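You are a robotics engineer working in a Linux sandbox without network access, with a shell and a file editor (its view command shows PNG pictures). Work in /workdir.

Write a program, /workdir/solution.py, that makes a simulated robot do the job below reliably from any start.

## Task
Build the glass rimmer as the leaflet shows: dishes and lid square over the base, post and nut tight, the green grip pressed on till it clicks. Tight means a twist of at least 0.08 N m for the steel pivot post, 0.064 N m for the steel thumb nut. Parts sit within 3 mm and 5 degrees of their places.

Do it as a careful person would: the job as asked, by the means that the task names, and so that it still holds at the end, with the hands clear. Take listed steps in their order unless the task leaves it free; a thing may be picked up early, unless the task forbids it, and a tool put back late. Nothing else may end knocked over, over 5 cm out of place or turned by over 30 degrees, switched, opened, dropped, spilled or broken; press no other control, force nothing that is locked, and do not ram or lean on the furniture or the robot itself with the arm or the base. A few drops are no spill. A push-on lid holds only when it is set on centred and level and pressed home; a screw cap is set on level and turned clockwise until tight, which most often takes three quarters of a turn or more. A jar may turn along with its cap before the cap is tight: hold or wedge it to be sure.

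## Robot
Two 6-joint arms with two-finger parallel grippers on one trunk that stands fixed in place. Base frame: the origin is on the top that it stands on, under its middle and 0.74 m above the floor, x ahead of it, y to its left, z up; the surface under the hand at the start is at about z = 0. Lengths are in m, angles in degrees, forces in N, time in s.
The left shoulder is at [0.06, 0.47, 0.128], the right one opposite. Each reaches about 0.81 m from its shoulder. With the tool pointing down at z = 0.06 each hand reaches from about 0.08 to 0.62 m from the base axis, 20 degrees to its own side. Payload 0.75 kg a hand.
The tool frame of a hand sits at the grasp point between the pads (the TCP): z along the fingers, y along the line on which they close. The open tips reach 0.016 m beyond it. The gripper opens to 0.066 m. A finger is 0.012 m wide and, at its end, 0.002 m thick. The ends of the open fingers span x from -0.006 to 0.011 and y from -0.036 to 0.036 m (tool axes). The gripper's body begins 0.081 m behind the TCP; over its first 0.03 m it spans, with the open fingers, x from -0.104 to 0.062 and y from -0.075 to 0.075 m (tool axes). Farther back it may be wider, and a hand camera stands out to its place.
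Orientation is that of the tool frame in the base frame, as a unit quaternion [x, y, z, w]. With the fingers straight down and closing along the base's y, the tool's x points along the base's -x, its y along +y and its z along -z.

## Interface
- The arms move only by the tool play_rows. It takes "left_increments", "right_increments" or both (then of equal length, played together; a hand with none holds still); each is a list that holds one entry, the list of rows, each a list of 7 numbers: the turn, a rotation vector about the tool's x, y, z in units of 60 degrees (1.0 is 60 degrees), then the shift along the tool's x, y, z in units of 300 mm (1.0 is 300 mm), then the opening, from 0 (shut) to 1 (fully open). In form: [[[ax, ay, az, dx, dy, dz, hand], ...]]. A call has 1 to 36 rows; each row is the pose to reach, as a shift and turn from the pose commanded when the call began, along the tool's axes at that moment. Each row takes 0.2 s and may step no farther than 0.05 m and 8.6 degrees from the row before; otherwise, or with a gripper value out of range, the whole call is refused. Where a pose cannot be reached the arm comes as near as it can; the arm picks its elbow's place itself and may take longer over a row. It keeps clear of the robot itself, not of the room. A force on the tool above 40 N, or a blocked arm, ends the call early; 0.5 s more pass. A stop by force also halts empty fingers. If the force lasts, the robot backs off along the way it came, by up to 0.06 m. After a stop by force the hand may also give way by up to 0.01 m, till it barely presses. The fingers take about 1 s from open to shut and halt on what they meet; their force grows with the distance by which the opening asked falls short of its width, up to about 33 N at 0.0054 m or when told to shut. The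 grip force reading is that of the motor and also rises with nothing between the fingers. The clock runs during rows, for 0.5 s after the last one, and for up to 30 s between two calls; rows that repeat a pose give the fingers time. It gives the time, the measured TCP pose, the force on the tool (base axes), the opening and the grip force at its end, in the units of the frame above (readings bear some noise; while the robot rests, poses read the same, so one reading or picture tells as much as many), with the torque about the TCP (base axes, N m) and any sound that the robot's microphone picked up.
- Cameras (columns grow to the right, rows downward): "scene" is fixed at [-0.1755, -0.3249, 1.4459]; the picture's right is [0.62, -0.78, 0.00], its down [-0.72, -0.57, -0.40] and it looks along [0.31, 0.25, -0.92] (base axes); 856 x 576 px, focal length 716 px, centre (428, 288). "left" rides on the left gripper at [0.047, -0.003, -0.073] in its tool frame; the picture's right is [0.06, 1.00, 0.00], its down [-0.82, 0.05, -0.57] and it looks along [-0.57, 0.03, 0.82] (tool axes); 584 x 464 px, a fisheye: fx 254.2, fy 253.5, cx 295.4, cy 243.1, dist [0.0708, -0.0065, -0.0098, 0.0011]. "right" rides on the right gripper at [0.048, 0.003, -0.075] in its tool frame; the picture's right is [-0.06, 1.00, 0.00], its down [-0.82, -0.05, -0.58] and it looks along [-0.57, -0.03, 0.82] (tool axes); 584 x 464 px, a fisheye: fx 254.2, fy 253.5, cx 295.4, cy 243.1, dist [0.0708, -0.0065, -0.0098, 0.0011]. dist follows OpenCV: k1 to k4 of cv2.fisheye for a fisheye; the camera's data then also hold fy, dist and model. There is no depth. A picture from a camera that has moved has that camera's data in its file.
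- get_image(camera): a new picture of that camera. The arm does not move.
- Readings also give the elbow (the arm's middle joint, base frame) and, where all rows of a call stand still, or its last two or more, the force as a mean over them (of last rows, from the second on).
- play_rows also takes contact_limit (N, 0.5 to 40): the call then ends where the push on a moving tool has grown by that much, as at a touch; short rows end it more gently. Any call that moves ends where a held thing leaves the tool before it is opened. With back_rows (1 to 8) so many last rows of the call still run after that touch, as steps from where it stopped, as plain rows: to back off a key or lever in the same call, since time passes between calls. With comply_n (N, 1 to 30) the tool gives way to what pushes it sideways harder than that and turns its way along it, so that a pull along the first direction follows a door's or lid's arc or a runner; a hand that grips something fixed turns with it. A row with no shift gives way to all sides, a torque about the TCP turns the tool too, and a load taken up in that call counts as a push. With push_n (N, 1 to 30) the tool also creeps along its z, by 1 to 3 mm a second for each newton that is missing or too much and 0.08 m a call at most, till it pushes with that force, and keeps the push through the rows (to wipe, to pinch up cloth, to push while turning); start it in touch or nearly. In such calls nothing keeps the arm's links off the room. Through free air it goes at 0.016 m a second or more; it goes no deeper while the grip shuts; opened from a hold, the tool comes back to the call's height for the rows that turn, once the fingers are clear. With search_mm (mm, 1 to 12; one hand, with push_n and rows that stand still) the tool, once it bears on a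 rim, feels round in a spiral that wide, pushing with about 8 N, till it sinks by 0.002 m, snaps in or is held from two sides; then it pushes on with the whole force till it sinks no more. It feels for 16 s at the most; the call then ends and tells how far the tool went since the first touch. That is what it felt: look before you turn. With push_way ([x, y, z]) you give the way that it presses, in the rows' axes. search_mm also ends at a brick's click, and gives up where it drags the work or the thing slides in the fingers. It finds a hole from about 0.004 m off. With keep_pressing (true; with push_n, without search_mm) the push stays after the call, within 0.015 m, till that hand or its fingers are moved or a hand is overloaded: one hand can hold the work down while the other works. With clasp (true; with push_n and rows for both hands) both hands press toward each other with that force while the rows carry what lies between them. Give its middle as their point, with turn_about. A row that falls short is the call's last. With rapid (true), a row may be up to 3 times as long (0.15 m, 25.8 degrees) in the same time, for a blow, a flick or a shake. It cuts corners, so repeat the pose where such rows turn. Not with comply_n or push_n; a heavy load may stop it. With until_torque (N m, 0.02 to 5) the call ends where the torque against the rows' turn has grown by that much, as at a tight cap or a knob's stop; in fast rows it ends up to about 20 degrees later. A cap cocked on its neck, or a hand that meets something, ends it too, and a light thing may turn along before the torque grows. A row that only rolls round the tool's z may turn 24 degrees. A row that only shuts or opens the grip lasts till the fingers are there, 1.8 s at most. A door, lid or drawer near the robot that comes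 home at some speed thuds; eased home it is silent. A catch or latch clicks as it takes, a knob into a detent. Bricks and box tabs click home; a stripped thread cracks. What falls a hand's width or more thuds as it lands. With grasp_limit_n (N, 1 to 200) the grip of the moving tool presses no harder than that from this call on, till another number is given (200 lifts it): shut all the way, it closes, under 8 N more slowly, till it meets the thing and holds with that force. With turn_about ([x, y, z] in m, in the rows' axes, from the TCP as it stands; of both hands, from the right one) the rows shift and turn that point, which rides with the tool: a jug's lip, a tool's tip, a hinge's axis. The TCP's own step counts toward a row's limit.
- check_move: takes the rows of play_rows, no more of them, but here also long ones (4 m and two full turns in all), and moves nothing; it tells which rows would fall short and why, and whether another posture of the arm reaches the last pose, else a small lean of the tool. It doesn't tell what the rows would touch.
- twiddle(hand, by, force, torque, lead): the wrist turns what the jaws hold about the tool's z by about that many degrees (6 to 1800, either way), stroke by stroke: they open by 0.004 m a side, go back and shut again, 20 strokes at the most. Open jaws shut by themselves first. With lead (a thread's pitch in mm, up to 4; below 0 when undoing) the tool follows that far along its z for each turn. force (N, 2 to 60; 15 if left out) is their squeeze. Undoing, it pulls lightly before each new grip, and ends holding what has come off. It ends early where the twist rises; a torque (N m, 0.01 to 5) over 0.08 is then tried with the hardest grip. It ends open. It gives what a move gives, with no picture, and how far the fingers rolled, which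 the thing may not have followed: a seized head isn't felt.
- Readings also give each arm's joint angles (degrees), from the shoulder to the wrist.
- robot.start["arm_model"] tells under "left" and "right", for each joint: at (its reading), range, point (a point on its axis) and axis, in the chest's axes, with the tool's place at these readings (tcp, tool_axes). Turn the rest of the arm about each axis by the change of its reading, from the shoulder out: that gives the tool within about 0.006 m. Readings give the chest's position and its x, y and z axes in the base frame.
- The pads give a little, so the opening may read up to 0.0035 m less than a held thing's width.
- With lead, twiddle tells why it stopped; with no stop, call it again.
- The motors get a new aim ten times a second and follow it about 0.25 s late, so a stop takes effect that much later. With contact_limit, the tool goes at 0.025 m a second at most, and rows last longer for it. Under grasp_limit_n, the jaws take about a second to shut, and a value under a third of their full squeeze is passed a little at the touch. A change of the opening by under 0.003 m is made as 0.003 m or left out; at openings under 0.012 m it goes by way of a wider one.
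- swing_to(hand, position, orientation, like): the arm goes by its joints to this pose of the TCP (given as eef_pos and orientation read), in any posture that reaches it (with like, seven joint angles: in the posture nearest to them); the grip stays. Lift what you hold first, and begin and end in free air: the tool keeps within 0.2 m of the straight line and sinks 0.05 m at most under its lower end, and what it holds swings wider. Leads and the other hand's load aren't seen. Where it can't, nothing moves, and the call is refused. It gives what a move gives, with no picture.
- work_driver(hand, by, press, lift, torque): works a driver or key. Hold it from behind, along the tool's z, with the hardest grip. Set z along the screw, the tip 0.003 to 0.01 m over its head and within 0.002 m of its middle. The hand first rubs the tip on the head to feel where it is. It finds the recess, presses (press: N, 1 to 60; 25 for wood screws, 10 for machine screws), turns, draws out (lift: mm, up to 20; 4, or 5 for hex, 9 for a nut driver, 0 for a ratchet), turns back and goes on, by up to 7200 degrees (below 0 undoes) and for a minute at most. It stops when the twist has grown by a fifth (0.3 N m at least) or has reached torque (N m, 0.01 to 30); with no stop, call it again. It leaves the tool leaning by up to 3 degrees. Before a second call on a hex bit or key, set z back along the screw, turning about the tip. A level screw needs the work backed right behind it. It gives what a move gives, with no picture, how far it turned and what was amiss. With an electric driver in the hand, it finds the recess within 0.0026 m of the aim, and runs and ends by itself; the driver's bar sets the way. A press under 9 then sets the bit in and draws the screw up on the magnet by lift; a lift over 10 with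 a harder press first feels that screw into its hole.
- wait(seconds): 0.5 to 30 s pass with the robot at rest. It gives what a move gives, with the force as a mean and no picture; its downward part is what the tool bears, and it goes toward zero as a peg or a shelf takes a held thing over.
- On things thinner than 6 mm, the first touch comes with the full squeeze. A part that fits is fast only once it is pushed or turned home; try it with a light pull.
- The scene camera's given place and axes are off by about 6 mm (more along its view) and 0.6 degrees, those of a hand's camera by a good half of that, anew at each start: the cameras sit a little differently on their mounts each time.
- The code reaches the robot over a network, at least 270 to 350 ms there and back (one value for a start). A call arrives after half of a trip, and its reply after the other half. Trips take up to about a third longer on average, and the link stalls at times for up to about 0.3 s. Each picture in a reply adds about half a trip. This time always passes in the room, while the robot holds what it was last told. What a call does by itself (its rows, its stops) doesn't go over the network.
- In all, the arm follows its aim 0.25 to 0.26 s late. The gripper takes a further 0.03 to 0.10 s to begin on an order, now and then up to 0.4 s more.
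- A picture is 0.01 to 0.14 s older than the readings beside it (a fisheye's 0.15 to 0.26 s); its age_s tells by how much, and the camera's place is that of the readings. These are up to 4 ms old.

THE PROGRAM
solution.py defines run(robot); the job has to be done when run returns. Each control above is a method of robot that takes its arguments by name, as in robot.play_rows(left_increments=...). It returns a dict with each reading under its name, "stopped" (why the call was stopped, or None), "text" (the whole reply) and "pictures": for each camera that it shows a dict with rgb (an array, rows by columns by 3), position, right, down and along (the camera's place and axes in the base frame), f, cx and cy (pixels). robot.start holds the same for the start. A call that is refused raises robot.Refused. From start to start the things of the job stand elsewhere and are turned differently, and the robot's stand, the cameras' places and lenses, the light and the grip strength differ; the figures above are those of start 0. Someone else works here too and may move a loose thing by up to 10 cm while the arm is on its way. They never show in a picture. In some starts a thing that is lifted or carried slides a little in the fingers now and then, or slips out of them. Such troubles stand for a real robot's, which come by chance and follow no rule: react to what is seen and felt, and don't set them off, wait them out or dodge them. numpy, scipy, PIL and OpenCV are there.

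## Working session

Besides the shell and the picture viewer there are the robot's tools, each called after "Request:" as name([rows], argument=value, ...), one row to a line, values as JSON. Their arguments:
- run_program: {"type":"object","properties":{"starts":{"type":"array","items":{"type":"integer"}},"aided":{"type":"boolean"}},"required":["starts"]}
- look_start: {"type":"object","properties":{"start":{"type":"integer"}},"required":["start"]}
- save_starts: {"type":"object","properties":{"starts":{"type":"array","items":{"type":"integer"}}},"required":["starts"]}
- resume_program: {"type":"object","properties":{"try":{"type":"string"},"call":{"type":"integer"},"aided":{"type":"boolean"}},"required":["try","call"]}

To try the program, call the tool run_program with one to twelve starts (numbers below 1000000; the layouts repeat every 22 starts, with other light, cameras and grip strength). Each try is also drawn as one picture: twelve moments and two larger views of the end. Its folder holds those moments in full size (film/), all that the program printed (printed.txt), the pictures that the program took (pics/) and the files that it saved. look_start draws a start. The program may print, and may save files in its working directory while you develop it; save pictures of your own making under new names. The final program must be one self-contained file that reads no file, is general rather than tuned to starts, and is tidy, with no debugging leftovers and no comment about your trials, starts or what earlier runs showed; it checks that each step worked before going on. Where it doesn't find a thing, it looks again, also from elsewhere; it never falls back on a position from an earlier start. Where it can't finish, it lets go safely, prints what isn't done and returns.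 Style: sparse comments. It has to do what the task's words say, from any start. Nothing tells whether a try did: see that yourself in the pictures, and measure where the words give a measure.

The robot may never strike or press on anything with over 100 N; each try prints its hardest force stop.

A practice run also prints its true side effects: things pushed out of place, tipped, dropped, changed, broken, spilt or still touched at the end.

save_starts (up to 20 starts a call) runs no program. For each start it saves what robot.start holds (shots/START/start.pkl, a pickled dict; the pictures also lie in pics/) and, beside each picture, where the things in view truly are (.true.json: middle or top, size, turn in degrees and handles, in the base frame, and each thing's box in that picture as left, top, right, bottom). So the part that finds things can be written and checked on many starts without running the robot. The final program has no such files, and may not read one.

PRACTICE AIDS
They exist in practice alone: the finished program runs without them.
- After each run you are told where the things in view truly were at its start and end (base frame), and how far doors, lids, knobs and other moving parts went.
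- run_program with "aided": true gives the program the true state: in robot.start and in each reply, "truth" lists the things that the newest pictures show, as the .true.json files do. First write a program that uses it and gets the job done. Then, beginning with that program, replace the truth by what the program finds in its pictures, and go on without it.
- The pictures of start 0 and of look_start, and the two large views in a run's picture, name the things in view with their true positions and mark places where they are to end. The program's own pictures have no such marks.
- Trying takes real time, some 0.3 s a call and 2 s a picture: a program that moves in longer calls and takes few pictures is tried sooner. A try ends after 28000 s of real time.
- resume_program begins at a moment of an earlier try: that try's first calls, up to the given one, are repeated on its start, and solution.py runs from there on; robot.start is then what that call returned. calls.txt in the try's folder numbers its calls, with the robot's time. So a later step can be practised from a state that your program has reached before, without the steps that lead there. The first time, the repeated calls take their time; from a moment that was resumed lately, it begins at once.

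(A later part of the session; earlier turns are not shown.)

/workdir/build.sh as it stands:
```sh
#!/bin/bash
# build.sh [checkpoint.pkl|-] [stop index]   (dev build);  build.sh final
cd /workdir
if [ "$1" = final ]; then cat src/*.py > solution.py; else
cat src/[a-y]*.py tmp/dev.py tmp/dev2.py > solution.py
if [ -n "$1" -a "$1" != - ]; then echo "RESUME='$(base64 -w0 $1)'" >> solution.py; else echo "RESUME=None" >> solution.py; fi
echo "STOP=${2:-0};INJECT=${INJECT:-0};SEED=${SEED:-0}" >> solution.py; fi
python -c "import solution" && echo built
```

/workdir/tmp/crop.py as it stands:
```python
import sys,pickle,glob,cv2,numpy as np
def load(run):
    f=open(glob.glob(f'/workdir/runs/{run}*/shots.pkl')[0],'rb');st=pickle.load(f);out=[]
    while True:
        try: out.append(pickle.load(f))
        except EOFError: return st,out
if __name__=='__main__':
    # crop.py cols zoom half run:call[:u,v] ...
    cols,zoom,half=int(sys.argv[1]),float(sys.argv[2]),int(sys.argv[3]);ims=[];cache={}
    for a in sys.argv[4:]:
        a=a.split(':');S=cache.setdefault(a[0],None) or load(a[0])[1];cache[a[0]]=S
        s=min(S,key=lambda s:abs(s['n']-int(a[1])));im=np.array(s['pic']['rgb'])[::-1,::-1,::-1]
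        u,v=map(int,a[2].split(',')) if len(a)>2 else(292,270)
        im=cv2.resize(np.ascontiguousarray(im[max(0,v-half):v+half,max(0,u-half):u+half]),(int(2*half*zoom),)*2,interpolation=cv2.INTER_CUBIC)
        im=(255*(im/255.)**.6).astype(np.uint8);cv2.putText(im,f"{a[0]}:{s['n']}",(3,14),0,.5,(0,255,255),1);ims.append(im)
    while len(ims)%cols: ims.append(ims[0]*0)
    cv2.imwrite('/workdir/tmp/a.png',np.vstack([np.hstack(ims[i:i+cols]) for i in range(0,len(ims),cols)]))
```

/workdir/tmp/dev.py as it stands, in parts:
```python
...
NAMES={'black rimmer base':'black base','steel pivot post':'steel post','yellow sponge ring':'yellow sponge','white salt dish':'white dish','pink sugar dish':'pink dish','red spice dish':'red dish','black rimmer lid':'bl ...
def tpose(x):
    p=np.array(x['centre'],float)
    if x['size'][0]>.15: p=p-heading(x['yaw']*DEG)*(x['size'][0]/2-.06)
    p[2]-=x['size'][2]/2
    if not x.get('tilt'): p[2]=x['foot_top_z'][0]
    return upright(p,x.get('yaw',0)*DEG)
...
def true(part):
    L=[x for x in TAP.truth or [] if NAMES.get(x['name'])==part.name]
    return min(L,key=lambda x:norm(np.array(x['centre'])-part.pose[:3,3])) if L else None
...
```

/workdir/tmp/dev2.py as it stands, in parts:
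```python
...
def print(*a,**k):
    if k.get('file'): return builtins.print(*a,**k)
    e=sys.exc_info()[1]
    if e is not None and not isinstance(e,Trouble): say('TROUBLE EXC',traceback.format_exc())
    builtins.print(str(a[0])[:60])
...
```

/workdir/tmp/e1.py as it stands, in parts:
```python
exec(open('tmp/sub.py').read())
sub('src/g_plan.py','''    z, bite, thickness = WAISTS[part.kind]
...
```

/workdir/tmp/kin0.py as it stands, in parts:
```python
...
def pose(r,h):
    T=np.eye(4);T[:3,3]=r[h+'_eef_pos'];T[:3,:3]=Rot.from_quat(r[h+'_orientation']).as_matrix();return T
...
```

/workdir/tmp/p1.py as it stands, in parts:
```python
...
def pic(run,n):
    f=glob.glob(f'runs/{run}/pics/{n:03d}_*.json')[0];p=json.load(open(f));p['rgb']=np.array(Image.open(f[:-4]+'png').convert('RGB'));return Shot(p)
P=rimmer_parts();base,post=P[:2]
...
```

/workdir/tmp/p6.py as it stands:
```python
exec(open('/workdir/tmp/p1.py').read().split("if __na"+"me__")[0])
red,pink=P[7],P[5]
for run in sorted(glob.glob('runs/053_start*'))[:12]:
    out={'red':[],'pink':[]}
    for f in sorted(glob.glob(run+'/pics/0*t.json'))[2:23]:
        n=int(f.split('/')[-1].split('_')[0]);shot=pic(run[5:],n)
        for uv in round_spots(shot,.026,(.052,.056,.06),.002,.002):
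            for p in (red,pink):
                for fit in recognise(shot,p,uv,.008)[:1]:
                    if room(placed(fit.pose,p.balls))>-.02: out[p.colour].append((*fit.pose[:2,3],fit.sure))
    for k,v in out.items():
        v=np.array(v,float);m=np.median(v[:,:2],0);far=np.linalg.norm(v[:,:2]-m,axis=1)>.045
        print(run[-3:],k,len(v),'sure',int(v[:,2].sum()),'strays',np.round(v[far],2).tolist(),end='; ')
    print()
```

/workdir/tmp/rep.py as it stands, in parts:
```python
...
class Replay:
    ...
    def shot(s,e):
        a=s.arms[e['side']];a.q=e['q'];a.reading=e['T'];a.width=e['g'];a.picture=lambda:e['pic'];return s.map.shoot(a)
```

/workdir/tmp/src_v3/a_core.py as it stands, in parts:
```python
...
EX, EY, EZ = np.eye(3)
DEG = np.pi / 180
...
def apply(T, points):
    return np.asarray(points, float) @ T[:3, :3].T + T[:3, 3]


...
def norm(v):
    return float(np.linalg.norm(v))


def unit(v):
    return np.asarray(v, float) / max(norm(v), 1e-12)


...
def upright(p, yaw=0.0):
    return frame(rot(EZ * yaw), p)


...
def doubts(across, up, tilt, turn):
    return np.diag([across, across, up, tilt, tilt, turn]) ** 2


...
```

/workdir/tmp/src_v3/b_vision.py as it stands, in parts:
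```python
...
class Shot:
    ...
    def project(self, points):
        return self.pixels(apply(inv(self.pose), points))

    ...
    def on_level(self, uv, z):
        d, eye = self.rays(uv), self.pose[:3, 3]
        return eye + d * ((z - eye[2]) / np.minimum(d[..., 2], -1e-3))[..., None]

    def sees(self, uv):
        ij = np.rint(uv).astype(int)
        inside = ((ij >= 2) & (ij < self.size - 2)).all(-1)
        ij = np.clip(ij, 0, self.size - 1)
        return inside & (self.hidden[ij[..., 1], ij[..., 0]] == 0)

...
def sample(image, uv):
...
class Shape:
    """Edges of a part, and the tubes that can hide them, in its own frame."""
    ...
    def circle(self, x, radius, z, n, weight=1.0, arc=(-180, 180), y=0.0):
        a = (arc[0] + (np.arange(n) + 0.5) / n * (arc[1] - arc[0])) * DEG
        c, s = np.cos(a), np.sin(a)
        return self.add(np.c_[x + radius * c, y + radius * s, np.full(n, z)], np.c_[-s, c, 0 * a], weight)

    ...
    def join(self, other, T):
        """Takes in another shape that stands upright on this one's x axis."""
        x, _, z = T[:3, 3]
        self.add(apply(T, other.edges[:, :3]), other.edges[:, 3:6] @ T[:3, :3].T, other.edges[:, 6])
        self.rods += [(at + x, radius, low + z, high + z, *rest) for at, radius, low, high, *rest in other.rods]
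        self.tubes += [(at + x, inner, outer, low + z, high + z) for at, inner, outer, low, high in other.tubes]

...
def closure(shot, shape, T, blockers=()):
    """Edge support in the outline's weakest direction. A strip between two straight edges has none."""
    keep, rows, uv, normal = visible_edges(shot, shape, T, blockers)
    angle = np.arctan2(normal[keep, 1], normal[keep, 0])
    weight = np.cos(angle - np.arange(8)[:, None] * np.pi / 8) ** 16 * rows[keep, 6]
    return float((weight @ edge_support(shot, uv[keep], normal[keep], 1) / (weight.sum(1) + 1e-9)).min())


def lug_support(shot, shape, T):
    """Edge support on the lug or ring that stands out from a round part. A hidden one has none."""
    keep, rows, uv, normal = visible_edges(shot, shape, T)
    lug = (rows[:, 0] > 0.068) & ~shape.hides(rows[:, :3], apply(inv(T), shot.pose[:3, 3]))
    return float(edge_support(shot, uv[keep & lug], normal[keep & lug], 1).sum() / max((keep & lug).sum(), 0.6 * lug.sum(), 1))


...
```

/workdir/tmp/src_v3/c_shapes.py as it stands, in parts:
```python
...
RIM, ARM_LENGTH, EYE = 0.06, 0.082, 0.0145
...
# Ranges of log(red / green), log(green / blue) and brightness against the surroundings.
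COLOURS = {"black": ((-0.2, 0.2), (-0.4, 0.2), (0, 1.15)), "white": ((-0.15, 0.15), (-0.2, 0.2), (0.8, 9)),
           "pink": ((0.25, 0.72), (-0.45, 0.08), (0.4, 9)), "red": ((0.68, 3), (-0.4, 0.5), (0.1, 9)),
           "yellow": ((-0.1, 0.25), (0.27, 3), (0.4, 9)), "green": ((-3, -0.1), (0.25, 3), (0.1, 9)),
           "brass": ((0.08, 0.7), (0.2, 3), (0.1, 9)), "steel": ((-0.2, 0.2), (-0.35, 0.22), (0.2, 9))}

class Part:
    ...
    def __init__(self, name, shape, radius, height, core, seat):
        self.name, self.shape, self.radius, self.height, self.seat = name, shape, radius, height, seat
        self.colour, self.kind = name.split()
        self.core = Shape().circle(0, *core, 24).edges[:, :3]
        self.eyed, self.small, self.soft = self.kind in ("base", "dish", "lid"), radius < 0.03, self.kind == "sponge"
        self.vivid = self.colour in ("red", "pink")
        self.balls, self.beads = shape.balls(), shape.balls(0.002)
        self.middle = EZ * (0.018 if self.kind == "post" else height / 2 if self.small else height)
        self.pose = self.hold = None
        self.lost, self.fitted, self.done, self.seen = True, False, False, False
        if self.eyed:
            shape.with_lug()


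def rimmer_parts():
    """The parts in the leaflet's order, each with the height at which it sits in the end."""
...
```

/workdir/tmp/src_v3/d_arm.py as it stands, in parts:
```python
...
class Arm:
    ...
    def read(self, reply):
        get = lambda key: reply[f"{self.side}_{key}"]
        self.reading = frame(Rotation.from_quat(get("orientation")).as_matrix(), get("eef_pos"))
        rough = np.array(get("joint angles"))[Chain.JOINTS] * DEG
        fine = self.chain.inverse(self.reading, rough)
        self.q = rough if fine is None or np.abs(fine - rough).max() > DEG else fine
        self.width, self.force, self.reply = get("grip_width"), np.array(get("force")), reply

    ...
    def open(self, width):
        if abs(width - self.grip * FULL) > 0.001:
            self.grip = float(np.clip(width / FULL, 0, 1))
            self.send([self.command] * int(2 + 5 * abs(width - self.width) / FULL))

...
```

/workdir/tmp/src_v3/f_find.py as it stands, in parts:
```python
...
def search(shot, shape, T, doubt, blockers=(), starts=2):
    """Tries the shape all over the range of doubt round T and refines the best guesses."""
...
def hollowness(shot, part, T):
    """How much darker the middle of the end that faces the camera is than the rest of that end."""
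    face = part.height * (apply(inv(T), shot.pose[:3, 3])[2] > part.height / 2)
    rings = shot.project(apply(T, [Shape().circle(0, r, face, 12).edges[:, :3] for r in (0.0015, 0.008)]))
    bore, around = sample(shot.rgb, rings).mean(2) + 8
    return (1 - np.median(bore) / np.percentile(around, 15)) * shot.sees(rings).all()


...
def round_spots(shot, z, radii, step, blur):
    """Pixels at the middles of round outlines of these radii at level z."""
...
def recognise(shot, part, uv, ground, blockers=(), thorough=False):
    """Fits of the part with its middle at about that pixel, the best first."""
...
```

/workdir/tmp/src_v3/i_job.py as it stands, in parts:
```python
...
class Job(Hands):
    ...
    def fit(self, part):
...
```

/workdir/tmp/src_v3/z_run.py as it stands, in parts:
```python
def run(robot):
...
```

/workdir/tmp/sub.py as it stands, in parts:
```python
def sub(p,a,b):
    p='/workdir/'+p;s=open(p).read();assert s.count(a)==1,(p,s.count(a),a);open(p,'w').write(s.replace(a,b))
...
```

View /workdir/tmp/a.png

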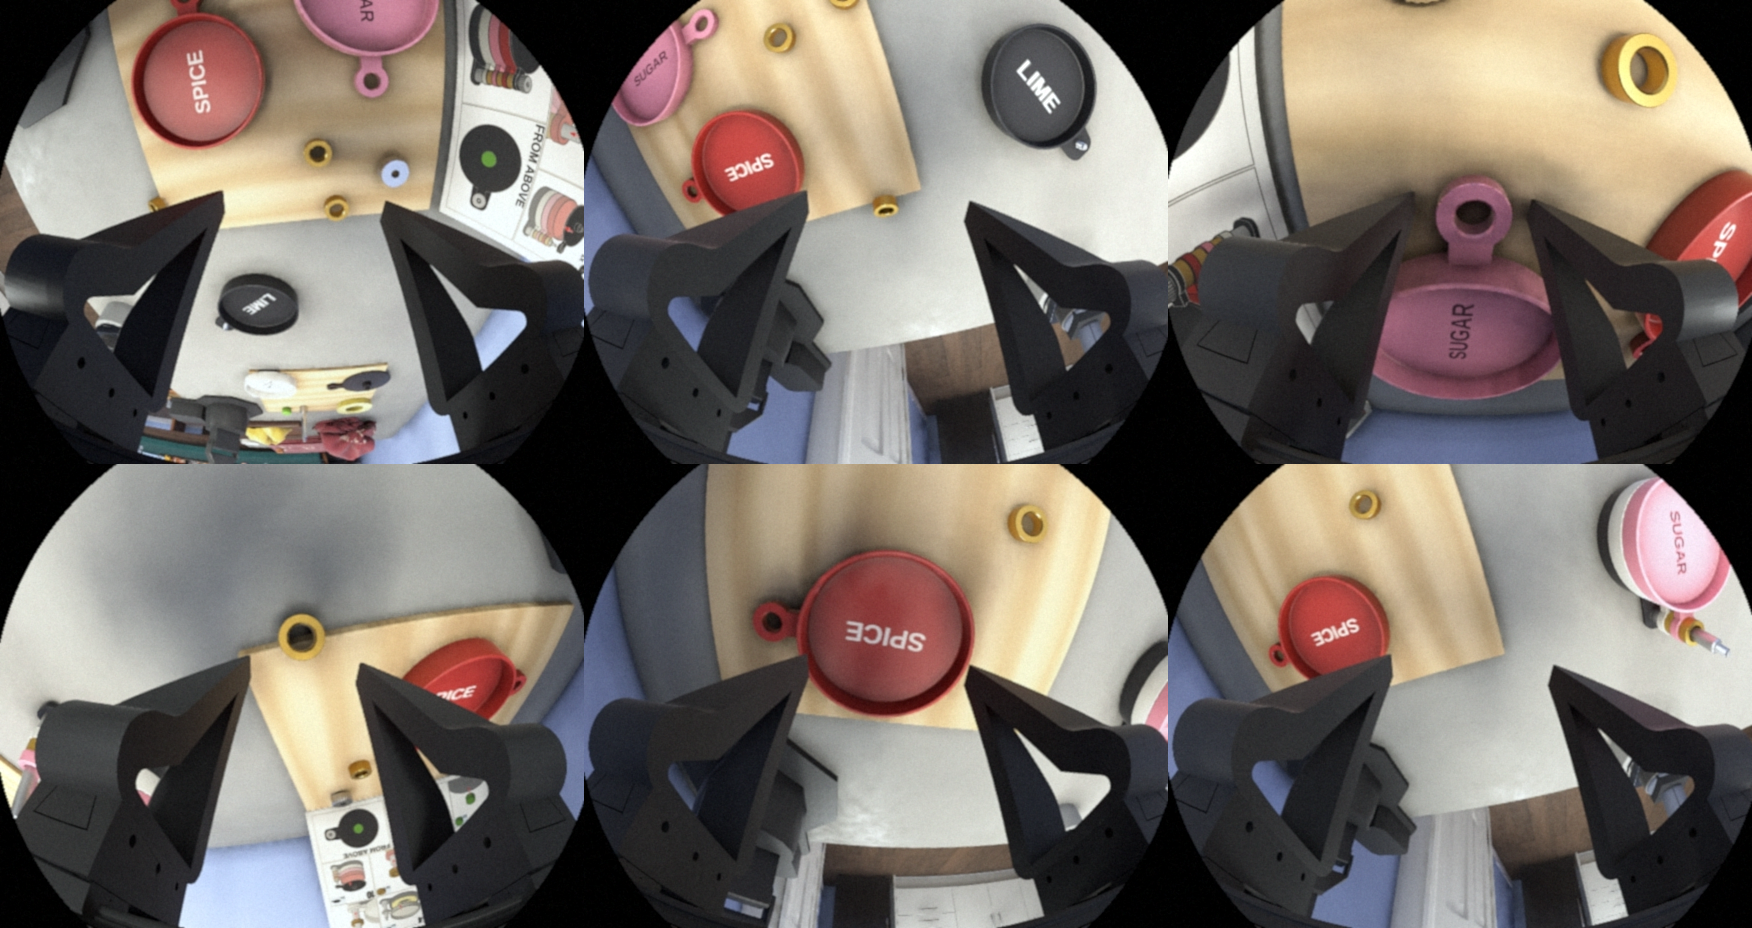

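```bash
cd /workdir && cat > tmp/c1.py <<'E'
exec(open('/workdir/tmp/p1.py').read().split("if __na"+"me__")[0])
import pickle,sys
from multiprocessing import Pool
cv2.setNumThreads(1)
red=P[7];_hc=has_colour
def has_colour(*a): return True
ring=lambda r,z:Shape().circle(0,r,z,24).edges[:,:3]
RINGS=[ring(.04,.002),ring(.052,.002),ring(.0586,.022),ring(.0586,.012),ring(.0105,.01)+(ARM_LENGTH,0,0)]
def one(run):
    out=[];F=sorted(glob.glob(run+'/pics/*left.json'),key=lambda f:int(f.split('/')[-1].split('_')[0]))
    F=[f for f in F if (lambda p:p[1]>.15 and p[2]>.165)(json.load(open(f))['position'])][:16]
    for f in F:
        n=int(f.split('/')[-1].split('_')[0]);shot=pic(run[5:],n)
        for uv in round_spots(shot,.026,(.052,.056,.06),.002,.002)[:4]:
            p=shot.on_level(uv,.03)
            if not(.17<p[0]<.5 and .28<p[1]<.54): continue
            T=upright(p-EZ*.022);fit=search(shot,red.shape,T,doubts(.004,.005,2.5*DEG,2),(),1)
            if fit.score<.42 or fit.seen<.55 or lug_support(shot,red.shape,fit.pose)<.25: continue
            S=[]
            for R in RINGS:
                u=shot.project(apply(fit.pose,R));S.append(np.where(shot.sees(u)[:,None],sample(shot.rgb,u),np.nan))
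            out.append(dict(run=run[5:],n=n,at=fit.pose[:3,3],score=fit.score,S=np.array(S),usual=np.median(shot.rgb[::8,::8][shot.hidden[::8,::8]==0],0)))
    return out
runs={}
for r in sorted(glob.glob('runs/0[345]*')):
    k=r.split('start')[1];n=len(glob.glob(r+'/pics/*left.json'))
    if n>runs.get(k,(12,))[0]: runs[k]=(n,r)
print(len(runs))
with Pool(2) as p: D=sum(p.map(one,[r for _,r in runs.values()],1),[])
pickle.dump(D,open('tmp/cols.pkl','wb'));print(len(D))
E
time OMP_NUM_THREADS=1 python tmp/c1.py; grep -n "has_colour" src/*.py | cut -c1-170
```

```text
73
878
src/f_find.py:39:def has_colour(shot, part, T):
src/f_find.py:150:    if not has_colour(shot, part, flat):
src/f_find.py:156:    fits = [f for f in fits if f.score > FAIR - 0.06 * part.vivid and f.seen > 0.55 and has_colour(shot, part, f.pose)]
src/f_find.py:172:        if fit.sure and has_colour(shot, post, fit.pose) and room(placed(fit.pose, post.balls)) > -0.005:
src/h_hands.py:89:        if new.score < max(GOOD, old.score + 0.12) or new.seen < 0.25 or not has_colour(shot, part, new.pose):
src/h_hands.py:97:            part.seen = fit.score > FAIR or has_colour(shot, part, fit.pose)
src/h_hands.py:111:        elif fit.score < 0.25 or not has_colour(shot, part, part.pose):
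src/i_job.py:137:            if fit.score > GOOD and threaded and has_colour(shot, part, fit.pose):
real	1m59.047s
user	3m33.547s
sys	0m6.436s
```

```bash
cd /workdir && cat > tmp/c2.py <<'E'
import pickle,numpy as np,warnings
warnings.simplefilter('ignore')
D=pickle.load(open('/workdir/tmp/cols.pkl','rb'))
def feats(d):
    S=d['S']+4.;core=np.nanmedian(S[0],0);r,g,b=core
    allp=S[:4].reshape(-1,3);allp=allp[~np.isnan(allp[:,0])];lr=np.log(allp[:,0]/allp[:,1])
    m=np.median(allp,0)
    return dict(rg=np.log(r/g),gb=np.log(g/b),hue=(b-g)/(r-g),p80=np.percentile(lr,80),p50=np.median(lr),hueall=(m[2]-m[1])/(m[0]-m[1]),rmax=r)
F=[feats(d) for d in D]
red=np.array([d['at'][0]<.345 for d in D]);col=np.array([f['rg']>.12 and f['gb']<.25 for f in F])
if __name__=='__main__':
  print(len(D),(~col).sum(),red[col].sum())
  for k in F[0]:
    v=np.array([f[k] for f in F])
    print(k,'red',np.round(np.percentile(v[red&col],[0,1,5,50,95,99,100]),2),'pink',np.round(np.percentile(v[~red&col],[0,1,5,50,95,99,100]),2))
  for d,f,r,c in zip(D,F,red,col):
    if c and (r and (f['hue']>.1 or f['rg']<.5) or not r and (f['hue']<.17 or f['rg']>.68)) or not c: print(d['run'],d['n'],'R' if r else 'P',np.round(d['at'][:2],2),{k:round(float(x),2) for k,x in f.items()})
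E
python tmp/c2.py | head -60
```

```text
878 1 439
rg red [0.17 0.58 0.64 0.95 1.08 1.11 1.16] pink [0.13 0.32 0.42 0.48 0.54 0.56 0.58]
gb red [-0.14 -0.13 -0.09 -0.01  0.07  0.11  0.18] pink [-0.29 -0.28 -0.25 -0.19 -0.1  -0.02  0.03]
hue red [-0.12 -0.08 -0.05  0.01  0.06  0.09  0.12] pink [-0.2   0.02  0.17  0.34  0.5   0.55  0.59]
p80 red [0.78 0.8  0.88 1.07 1.19 1.26 1.39] pink [0.43 0.44 0.46 0.52 0.57 0.58 0.61]
p50 red [0.17 0.62 0.7  0.91 1.05 1.08 1.12] pink [0.34 0.36 0.4  0.46 0.52 0.54 0.57]
hueall red [-0.1  -0.08 -0.06 -0.01  0.06  0.09  0.1 ] pink [-0.03  0.04  0.13  0.26  0.42  0.48  0.52]
rmax red [ 28.5   77.    81.45 109.5  161.5  189.72 209.5 ] pink [ 59.    77.9   93.35 134.   181.08 203.94 217.5 ]
040_start103 68 P [0.39 0.45] {'rg': 0.08, 'gb': -0.01, 'hue': 0.1, 'p80': 0.49, 'p50': 0.4, 'hueall': 0.32, 'rmax': 63.0}
040_start89 57 P [0.43 0.4 ] {'rg': 0.51, 'gb': -0.1, 'hue': 0.16, 'p80': 0.57, 'p50': 0.52, 'hueall': 0.18, 'rmax': 150.5}
040_start90 56 P [0.45 0.41] {'rg': 0.5, 'gb': -0.1, 'hue': 0.16, 'p80': 0.54, 'p50': 0.51, 'hueall': 0.19, 'rmax': 172.0}
040_start93 58 P [0.45 0.41] {'rg': 0.48, 'gb': -0.07, 'hue': 0.11, 'p80': 0.5, 'p50': 0.47, 'hueall': 0.18, 'rmax': 164.0}
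040_start94 56 P [0.44 0.4 ] {'rg': 0.54, 'gb': 0.03, 'hue': -0.04, 'p80': 0.57, 'p50': 0.54, 'hueall': -0.02, 'rmax': 168.5}
040_start94 60 P [0.42 0.41] {'rg': 0.5, 'gb': -0.04, 'hue': 0.06, 'p80': 0.52, 'p50': 0.49, 'hueall': -0.03, 'rmax': 127.0}
040_start94 63 P [0.41 0.41] {'rg': 0.5, 'gb': -0.07, 'hue': 0.12, 'p80': 0.55, 'p50': 0.49, 'hueall': 0.0, 'rmax': 96.0}
040_start94 65 P [0.42 0.41] {'rg': 0.5, 'gb': -0.04, 'hue': 0.06, 'p80': 0.56, 'p50': 0.52, 'hueall': 0.04, 'rmax': 120.5}
040_start94 69 P [0.43 0.4 ] {'rg': 0.54, 'gb': -0.03, 'hue': 0.04, 'p80': 0.55, 'p50': 0.48, 'hueall': -0.02, 'rmax': 130.0}
040_start94 422 P [0.41 0.41] {'rg': 0.53, 'gb': -0.04, 'hue': 0.05, 'p80': 0.55, 'p50': 0.5, 'hueall': 0.04, 'rmax': 142.0}
040_start99 58 P [0.45 0.39] {'rg': 0.52, 'gb': -0.1, 'hue': 0.16, 'p80': 0.55, 'p50': 0.52, 'hueall': 0.17, 'rmax': 157.0}
047_start110 253 P [0.41 0.43] {'rg': 0.14, 'gb': 0.0, 'hue': 0.0, 'p80': 0.48, 'p50': 0.4, 'hueall': 0.37, 'rmax': 59.0}
047_start120 597 R [0.27 0.4 ] {'rg': 0.64, 'gb': -0.1, 'hue': 0.12, 'p80': 0.86, 'p50': 0.75, 'hueall': 0.09, 'rmax': 99.0}
047_start125 69 P [0.4  0.45] {'rg': 0.18, 'gb': 0.01, 'hue': -0.05, 'p80': 0.5, 'p50': 0.41, 'hueall': 0.35, 'rmax': 59.0}
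047_start129 57 P [0.41 0.43] {'rg': 0.49, 'gb': -0.09, 'hue': 0.15, 'p80': 0.52, 'p50': 0.49, 'hueall': 0.16, 'rmax': 175.0}
047_start130 447 P [0.42 0.4 ] {'rg': 0.5, 'gb': -0.01, 'hue': 0.01, 'p80': 0.54, 'p50': 0.51, 'hueall': 0.08, 'rmax': 172.5}
051_start224 60 P [0.43 0.38] {'rg': 0.52, 'gb': -0.11, 'hue': 0.16, 'p80': 0.56, 'p50': 0.52, 'hueall': 0.15, 'rmax': 179.0}
051_start226 58 P [0.43 0.4 ] {'rg': 0.49, 'gb': -0.08, 'hue': 0.13, 'p80': 0.53, 'p50': 0.49, 'hueall': 0.12, 'rmax': 209.0}
051_start230 55 P [0.41 0.36] {'rg': 0.45, 'gb': -0.09, 'hue': 0.17, 'p80': 0.48, 'p50': 0.45, 'hueall': 0.17, 'rmax': 198.0}
053_start235 65 P [0.4  0.45] {'rg': 0.13, 'gb': 0.03, 'hue': -0.2, 'p80': 0.46, 'p50': 0.35, 'hueall': 0.37, 'rmax': 62.5}
053_start240 66 P [0.42 0.4 ] {'rg': 0.54, 'gb': -0.08, 'hue': 0.12, 'p80': 0.57, 'p50': 0.54, 'hueall': 0.15, 'rmax': 158.5}
059_start247 60 P [0.44 0.41] {'rg': 0.54, 'gb': -0.07, 'hue': 0.1, 'p80': 0.58, 'p50': 0.54, 'hueall': 0.1, 'rmax': 164.5}
059_start247 463 R [0.27 0.41] {'rg': 0.17, 'gb': -0.02, 'hue': 0.11, 'p80': 0.87, 'p50': 0.26, 'hueall': -0.03, 'rmax': 28.5}
059_start250 57 P [0.43 0.39] {'rg': 0.53, 'gb': -0.11, 'hue': 0.17, 'p80': 0.56, 'p50': 0.52, 'hueall': 0.17, 'rmax': 160.0}
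059_start255 58 P [0.38 0.4 ] {'rg': 0.56, 'gb': -0.1, 'hue': 0.13, 'p80': 0.59, 'p50': 0.55, 'hueall': 0.13, 'rmax': 173.0}
```

```bash
cd /workdir && python - <<'E'
exec(open('tmp/sub.py').read())
sub('src/c_shapes.py','''        self.core = Shape().circle(0, *core, 24).edges[:, :3]
''','')
sub('src/c_shapes.py','''        self.vivid = self.colour in ("red", "pink")
''','''        self.vivid = self.colour in ("red", "pink")
        rings = [core] + [(0.052, 0.002), (0.0586, 0.012), (0.0586, 0.022)] * self.vivid
        self.core = np.vstack([Shape().circle(0, *ring, 24).edges[:, :3] for ring in rings])
''')
sub('src/c_shapes.py','"pink": ((0.25, 0.72), (-0.45, 0.08), (0.4, 9)), "red": ((0.68, 3), (-0.4, 0.5), (0.1, 9)),','"pink": ((0.25, 0.69), (-0.45, 0.15), (0.3, 9)), "red": ((0.69, 3), (-0.4, 0.5), (0.1, 9)),')
sub('src/f_find.py','''def has_colour(shot, part, T):
    uv = shot.project(apply(T, part.core))
    uv = uv[shot.sees(uv)]
    if len(uv) < 6:
        return False
    r, g, b = np.median(sample(shot.rgb, uv), axis=0) + 4.0
    usual = np.median(shot.rgb[::8, ::8].mean(2)[shot.hidden[::8, ::8] == 0]) + 4
    values = np.log(r / g), np.log(g / b), (r + g + b) / 3 / usual
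    return all(low <= v <= high for v, (low, high) in zip(values, COLOURS[part.colour]))
''','''def colour_of(shot, part, uv):
    """The measures that COLOURS limits. A sheen makes red look pink, so of these two the deepest patches count."""
    rgb = sample(shot.rgb, uv) + 4.0
    if part.vivid:
        rgb = rgb[np.argsort(rgb[:, 1] / rgb[:, 0])[:int(0.4 * len(rgb))]]
    r, g, b = np.median(rgb, axis=0)
    usual = np.median(shot.rgb[::8, ::8].mean(2)[shot.hidden[::8, ::8] == 0]) + 4
    return np.log(r / g), np.log(g / b), (r + g + b) / 3 / usual


def has_colour(shot, part, T):
    uv = shot.project(apply(T, part.core))
    uv = uv[shot.sees(uv)]
    return len(uv) >= 6 and all(low <= v <= high for v, (low, high) in zip(colour_of(shot, part, uv), COLOURS[part.colour]))
''')
E
ls shots | tr '\n' ' '; ls shots/0 shots/0/pics; head -c 700 shots/0/pics/*scene*true.json; cat tmp/lib.py | head -40
```

```text
0 1 10 11 12 13 14 15 16 17 18 19 2 20 21 22 23 24 25 26 27 28 29 3 30 31 32 33 34 35 36 37 38 39 4 5 6 7 8 9 shots/0:
pics
start.pkl

shots/0/pics:
000_left.json
000_left.png
000_left.true.json
000_right.json
000_right.png
000_right.true.json
000_scene.json
000_scene.png
000_scene.true.json
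{"time_s": 0.0, "things": [{"name": "black rimmer base", "centre": [0.263, 0.028, 0.013], "size": [0.159, 0.12, 0.026], "yaw": 144.0, "tilt": 0, "foot_top_z": [0.0, 0.026], "box": [387, 286, 461, 342]}, {"name": "yellow sponge ring", "centre": [0.453, -0.416, 0.018], "size": [0.104, 0.104, 0.017], "yaw": -59.0, "tilt": 0, "foot_top_z": [0.009, 0.026], "box": [621, 350, 674, 400]}, {"name": "white salt dish", "centre": [0.182, -0.336, 0.019], "size": [0.156, 0.12, 0.022], "yaw": 179.0, "tilt": 6, "foot_top_z": [-0.001, 0.038], "box": [513, 431, 551, 486]}, {"name": "brass spacer", "centre": [0.48, 0.288, 0.015], "size": [0.026, 0.026, 0.012], "yaw": -90.0, "tilt": 0, "foot_top_z": [0.009, 0.0import glob,sys,pickle,json,time,os
sys.path.insert(0,'/workdir/tmp')
from crop import load
for _f in sorted(glob.glob('/workdir/src/[a-y]*.py'))+['/workdir/tmp/dev.py']: exec(compile(open(_f).read(),_f,'exec'))
def unpickle(path):
    return _U(io.BytesIO(zlib.decompress(open(path,'rb').read()))).load()[1]
def frames(run):
    f=open(glob.glob(f'/workdir/runs/{run}*')[0]+'/shots.pkl','rb');st=pickle.load(f);out={}
    while True:
        try: s=pickle.load(f);out[s['n']]=s
        except EOFError: return st,out
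def shot_with(J,s):
    arm=[a for a in J.arms if a.side==s['side']][0];arm.read(s['last'])
    shot=Shot(s['pic']);shot.pose=arm.tool()@arm.mount;shot.hidden=gripper_mask(shot,arm.tool(),arm.width);shot.arm=arm
    return shot
def zoom(shot,items,at,half=60,k=6):
    u,v=np.rint(at).astype(int);im=cv2.copyMakeBorder((255*(shot.rgb[...,::-1]/255.)**.7).astype(np.uint8),half,half,half,half,0)
    im=cv2.resize(im[v:v+2*half,u:u+2*half],None,fx=k,fy=k,interpolation=cv2.INTER_CUBIC)
    for j,(shape,T) in enumerate(items):
        keep,rows,uv,n=visible_edges(shot,shape,T)
        for p in uv[keep]: cv2.circle(im,tuple(np.rint(((p-(u-half,v-half)+.5)*k-.5)*8).astype(int).tolist()),12,[(0,255,0),(255,0,255),(255,255,0)][j%3],-1,cv2.LINE_AA,3)
    return im[::-1,::-1]
def fresh(path):
    J=unpickle(glob.glob('/workdir/runs/'+path+'*')[0] if not os.path.exists(path) else path)
    for p,f in zip(J.parts,rimmer_parts()):
        for k,v in vars(f).items():
            if k not in('pose','hold','lost','fitted','done'): setattr(p,k,v)
    vars(J).setdefault('rounds',0);vars(J).setdefault('misses',[]);J.grip=J.parts[11]
    return J
Arm.may_go=lambda s,T:True
```

```bash
cd /workdir && cat > tmp/c3.py <<'E'
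exec(open('/workdir/tmp/p1.py').read().split("if __na"+"me__")[0])
from multiprocessing import Pool
cv2.setNumThreads(1)
_hc=has_colour
def has_colour(*a): return True
def postures(part): return [np.eye(3)]
def one(run):
    k=int(run.split('start')[1]);things=json.load(open(f'shots/{k%22}/pics/000_scene.true.json'))['things'];out=[];count={}
    F=sorted(glob.glob(run+'/pics/*t.json'),key=lambda f:int(f.split('/')[-1].split('_')[0]))
    for f in F:
        j=json.load(open(f));eye,along=np.array(j['position']),np.array(j['along']);n=int(f.split('/')[-1].split('_')[0]);shot=None
        if eye[2]<.135: continue
        for i,x in enumerate(things):
            part=next((p for p in P if p.name==NAMES.get(x['name'])),None)
            if part is None or x['tilt']>7 or count.get(i,0)>=4: continue
            T=tpose(x);mid=apply(T,part.middle);d=mid-eye
            if norm(d)>(.2 if part.small else .26) or unit(d)@along<.8: continue
            shot=shot or pic(run[5:],n);radii,step=((.012,.0145),.001) if part.small else ((part.radius,),.002)
            for uv in [s for s in round_spots(shot,mid[2],radii,step,.002) if norm(shot.on_level(s,mid[2])-mid)<.025][:1]:
                for fit in recognise(shot,part,uv,T[2,3])[:1]:
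                    u=shot.project(apply(fit.pose,part.core));u=u[shot.sees(u)];count[i]=count.get(i,0)+1
                    if len(u)>5: out.append(dict(run=run[5:],n=n,name=part.name,score=fit.score,sure=bool(fit.sure),col=colour_of(shot,part,u),ok=_hc(shot,part,fit.pose),i=i,
                        lug=lug_support(shot,part.shape,fit.pose) if part.eyed else 0,clo=closure(shot,part.shape,fit.pose,()),hol=hollowness(shot,part,fit.pose)))
    return out
runs={}
for r in sorted(glob.glob('runs/0[345]*')):
    k=r.split('start')[1];n=len(glob.glob(r+'/pics/*t.json'))
    if n>runs.get(k,(60,))[0]: runs[k]=(n,r)
print(len(runs))
with Pool(2) as p: D=sum(p.map(one,[r for _,r in runs.values()],1),[])
pickle.dump(D,open('tmp/cols2.pkl','wb'));print(len(D))
E
cat > tmp/c4.py <<'E'
exec(open('/workdir/tmp/lib.py').read())
D=pickle.load(open('/workdir/tmp/cols2.pkl','rb'));q=lambda v:' '.join(f'{x:.2f}' for x in np.percentile(v,[0,2,50,98,100]))
for name in dict.fromkeys(p.name for p in rimmer_parts()):
    L=[d for d in D if d['name']==name];S=[d for d in L if d['sure']];C=np.array([d['col'] for d in S])
    print(name,len(L),'sure',len(S),'colour fails',sum(not d['ok'] for d in S),COLOURS[name.split()[0]])
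    print('   ',' | '.join(q(C[:,k]) for k in range(3)))
    G={}
    for d in L: G.setdefault((d['run'],d['i']),[]).append(d)
    print('    best score per start',q([max(d['score'] for d in g) for g in G.values()]),'never passed',[(r[-3:],len(g)) for (r,i),g in G.items() if not any(d['sure'] and d['ok'] for d in g)])
    bad=[(d['run'][-3:],d['n'],np.round(d['col'],2).tolist()) for d in S if not d['ok']]
    if bad: print('    ',bad[:6])
E
time OMP_NUM_THREADS=1 timeout 560 python tmp/c3.py && python tmp/c4.py
```

```text
71
2272
black base 266 sure 211 colour fails 0 ((-0.2, 0.2), (-0.4, 0.2), (0, 1.15))
    -0.10 -0.06 0.01 0.08 0.08 | -0.26 -0.19 -0.05 0.05 0.07 | 0.36 0.38 0.75 1.00 1.05
    best score per start 0.52 0.54 0.64 0.70 0.70 never passed []
steel post 240 sure 229 colour fails 0 ((-0.2, 0.2), (-0.35, 0.22), (0.2, 9))
    -0.08 -0.07 0.05 0.16 0.18 | -0.11 -0.10 0.04 0.14 0.16 | 0.83 0.91 1.07 1.48 1.81
    best score per start 0.47 0.51 0.61 0.67 0.68 never passed [('130', 1)]
yellow sponge 166 sure 158 colour fails 0 ((-0.1, 0.25), (0.27, 3), (0.4, 9))
    -0.01 -0.00 0.07 0.13 0.14 | 0.39 0.45 0.62 0.71 0.72 | 1.16 1.17 1.31 1.67 1.76
    best score per start 0.61 0.62 0.69 0.74 0.75 never passed []
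white dish 180 sure 157 colour fails 2 ((-0.15, 0.15), (-0.2, 0.2), (0.8, 9))
    -0.05 -0.03 0.01 0.06 0.08 | -0.06 -0.03 0.01 0.06 0.07 | 0.77 1.20 1.61 2.23 2.57
    best score per start 0.53 0.57 0.70 0.77 0.78 never passed []
     [('110', 497, [0.0, -0.03, 0.79]), ('110', 613, [0.0, -0.02, 0.77])]
brass spacer 451 sure 426 colour fails 7 ((0.08, 0.7), (0.2, 3), (0.1, 9))
    0.00 0.13 0.22 0.33 0.37 | 0.05 0.46 0.60 0.86 1.03 | 0.43 0.45 0.69 2.05 3.14
    best score per start 0.50 0.53 0.62 0.71 0.79 never passed []
     [('t14', 374, [0.0, 0.11, 1.71]), ('120', 444, [0.05, 0.45, 2.69]), ('130', 441, [0.01, 0.32, 1.85]), ('223', 523, [0.01, 0.09, 2.8]), ('236', 428, [0.02, 0.43, 2.13]), ('240', 429, [0.03, 0.05, 3.14])]
pink dish 196 sure 182 colour fails 0 ((0.25, 0.69), (-0.45, 0.15), (0.3, 9))
    0.46 0.47 0.53 0.59 0.60 | -0.27 -0.25 -0.17 -0.10 -0.01 | 0.86 0.95 1.18 1.43 1.49
    best score per start 0.55 0.61 0.68 0.75 0.77 never passed []
red dish 186 sure 153 colour fails 0 ((0.69, 3), (-0.4, 0.5), (0.1, 9))
    0.76 0.80 1.08 1.27 1.47 | -0.20 -0.17 -0.01 0.17 0.22 | 0.46 0.51 0.72 1.08 1.16
    best score per start 0.50 0.52 0.62 0.68 0.70 never passed []
black lid 200 sure 183 colour fails 0 ((-0.2, 0.2), (-0.4, 0.2), (0, 1.15))
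    -0.10 -0.08 0.00 0.07 0.10 | -0.27 -0.21 -0.10 0.01 0.06 | 0.33 0.38 0.48 0.91 0.98
    best score per start 0.60 0.61 0.71 0.76 0.76 never passed []
steel nut 208 sure 144 colour fails 0 ((-0.2, 0.2), (-0.35, 0.22), (0.2, 9))
    -0.13 -0.09 0.00 0.08 0.09 | -0.25 -0.22 -0.05 0.02 0.04 | 0.76 0.83 1.34 2.96 3.10
    best score per start 0.53 0.56 0.73 0.80 0.81 never passed [('t14', 2), ('t48', 3)]
green grip 179 sure 167 colour fails 0 ((-3, -0.1), (0.25, 3), (0.1, 9))
    -0.44 -0.39 -0.33 -0.25 -0.20 | 0.55 0.63 0.77 0.87 0.89 | 0.67 0.69 1.08 1.55 1.71
    best score per start 0.53 0.55 0.66 0.74 0.76 never passed []
real	3m49.641s
user	6m44.603s
sys	0m25.117s
```

```bash
cd /workdir && python - <<'E'
exec(open('tmp/sub.py').read())
sub('src/c_shapes.py','"black": ((-0.2, 0.2), (-0.4, 0.2), (0, 1.15))','"black": ((-0.2, 0.2), (-0.4, 0.2), (0, 1.25))')
sub('src/c_shapes.py','"steel": ((-0.2, 0.2), (-0.35, 0.22), (0.2, 9))','"steel": ((-0.2, 0.24), (-0.35, 0.24), (0.2, 9))')
E
cat > tmp/p8.py <<'E'
exec(open('/workdir/tmp/p1.py').read().split("if __na"+"me__")[0])
red,pink=P[7],P[5]
for n in (58,60,63,527,529,532,535,538,598,601,667,669):
    shot=pic('059_start244',n);uv0=shot.project(np.array([.274,.339,.03]))
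    for uv in [s for s in round_spots(shot,.031,(.06,),.002,.002) if norm(s-uv0)<60][:1]:
        f=recognise(shot,red,uv,.009,(),True)[:1];u=f and shot.project(apply(f[0].pose,red.core))
        print(n,[(round(float(x.score),2),bool(x.sure),np.round(colour_of(shot,red,u[shot.sees(u)]),2).tolist()) for x in f],'as pink',len(recognise(shot,pink,uv,.009,(),True)))
E
python tmp/p8.py; sed -i "s/sorted(glob.glob('runs\/053_start\*'))\[:12\]/sorted(glob.glob('runs\/05[139]_start*'))/" tmp/p6.py; python tmp/p6.py | sed 's/strays \[\]//g' | cut -c1-120 | paste - - 
```

```text
58 [(0.45, False, [1.23, 0.05, 0.46])] as pink 0
60 [(0.56, True, [0.87, 0.09, 0.74])] as pink 0
63 [(0.53, True, [0.85, 0.08, 0.88])] as pink 0
527 [(0.56, True, [1.09, 0.12, 0.79])] as pink 0
529 [(0.55, True, [1.1, 0.02, 0.59])] as pink 0
532 [] as pink 0
535 [(0.45, False, [1.15, 0.08, 0.42])] as pink 0
538 [(0.57, True, [0.88, 0.07, 0.68])] as pink 0
598 [(0.62, True, [1.15, 0.12, 0.76])] as pink 0
601 [(0.51, True, [0.99, 0.04, 0.71])] as pink 0
667 [(0.53, True, [1.14, 0.05, 0.6])] as pink 0
669 [(0.53, False, [1.14, 0.13, 0.74])] as pink 0
220 red 4 sure 4 ; 220 pink 4 sure 2 ; 	221 red 1 sure 1 ; 221 pink 5 sure 5 ; 
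222 red 5 sure 4 strays [[0.26, 0.29, 0.0]]; 222 pink 4 sure 4 ; 	223 red 7 sure 5 ; 223 pink 5 sure 5 ; 
224 red 3 sure 3 ; 224 pink 6 sure 5 ; 	225 red 5 sure 5 ; 225 pink 4 sure 3 ; 
226 red 3 sure 3 ; 226 pink 5 sure 5 ; 	227 red 2 sure 2 ; 227 pink 4 sure 4 ; 
228 red 2 sure 2 ; 228 pink 4 sure 4 ; 	229 red 5 sure 5 ; 229 pink 4 sure 3 ; 
230 red 5 sure 5 ; 230 pink 5 sure 2 ; 	231 red 3 sure 3 ; 231 pink 5 sure 5 ; 
232 red 6 sure 5 ; 232 pink 4 sure 4 ; 	233 red 2 sure 0 ; 233 pink 5 sure 5 ; 
234 red 3 sure 2 ; 234 pink 4 sure 4 ; 	235 red 2 sure 0 ; 235 pink 2 sure 2 ; 
236 red 4 sure 4 ; 236 pink 5 sure 4 ; 	237 red 3 sure 2 ; 237 pink 5 sure 5 ; 
238 red 6 sure 6 ; 238 pink 5 sure 5 ; 	239 red 4 sure 4 ; 239 pink 5 sure 5 ; 
240 red 5 sure 4 ; 240 pink 5 sure 5 ; 	241 red 4 sure 4 ; 241 pink 2 sure 2 ; 
242 red 4 sure 3 ; 242 pink 2 sure 2 ; 	243 red 4 sure 3 ; 243 pink 6 sure 6 ; 
244 red 6 sure 3 strays [[0.32, 0.26, 0.0]]; 244 pink 4 sure 4 ; 	245 red 6 sure 5 ; 245 pink 5 sure 5 ; 
246 red 4 sure 4 ; 246 pink 4 sure 4 ; 	247 red 5 sure 5 ; 247 pink 5 sure 5 ; 
248 red 3 sure 2 ; 248 pink 4 sure 4 ; 	249 red 2 sure 2 ; 249 pink 4 sure 2 ; 
250 red 2 sure 2 ; 250 pink 4 sure 4 ; 	251 red 4 sure 4 ; 251 pink 3 sure 3 ; 
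252 red 5 sure 5 ; 252 pink 5 sure 3 ; 	253 red 3 sure 3 ; 253 pink 5 sure 5 ; 
254 red 5 sure 5 ; 254 pink 5 sure 5 ; 	255 red 2 sure 1 ; 255 pink 5 sure 4 ; 
```

```bash
cd /workdir && ./build.sh final && cp solution.py tmp/final_v4.py && rm -rf tmp/src_v4 && cp -r src tmp/src_v4
```

```text
built
```

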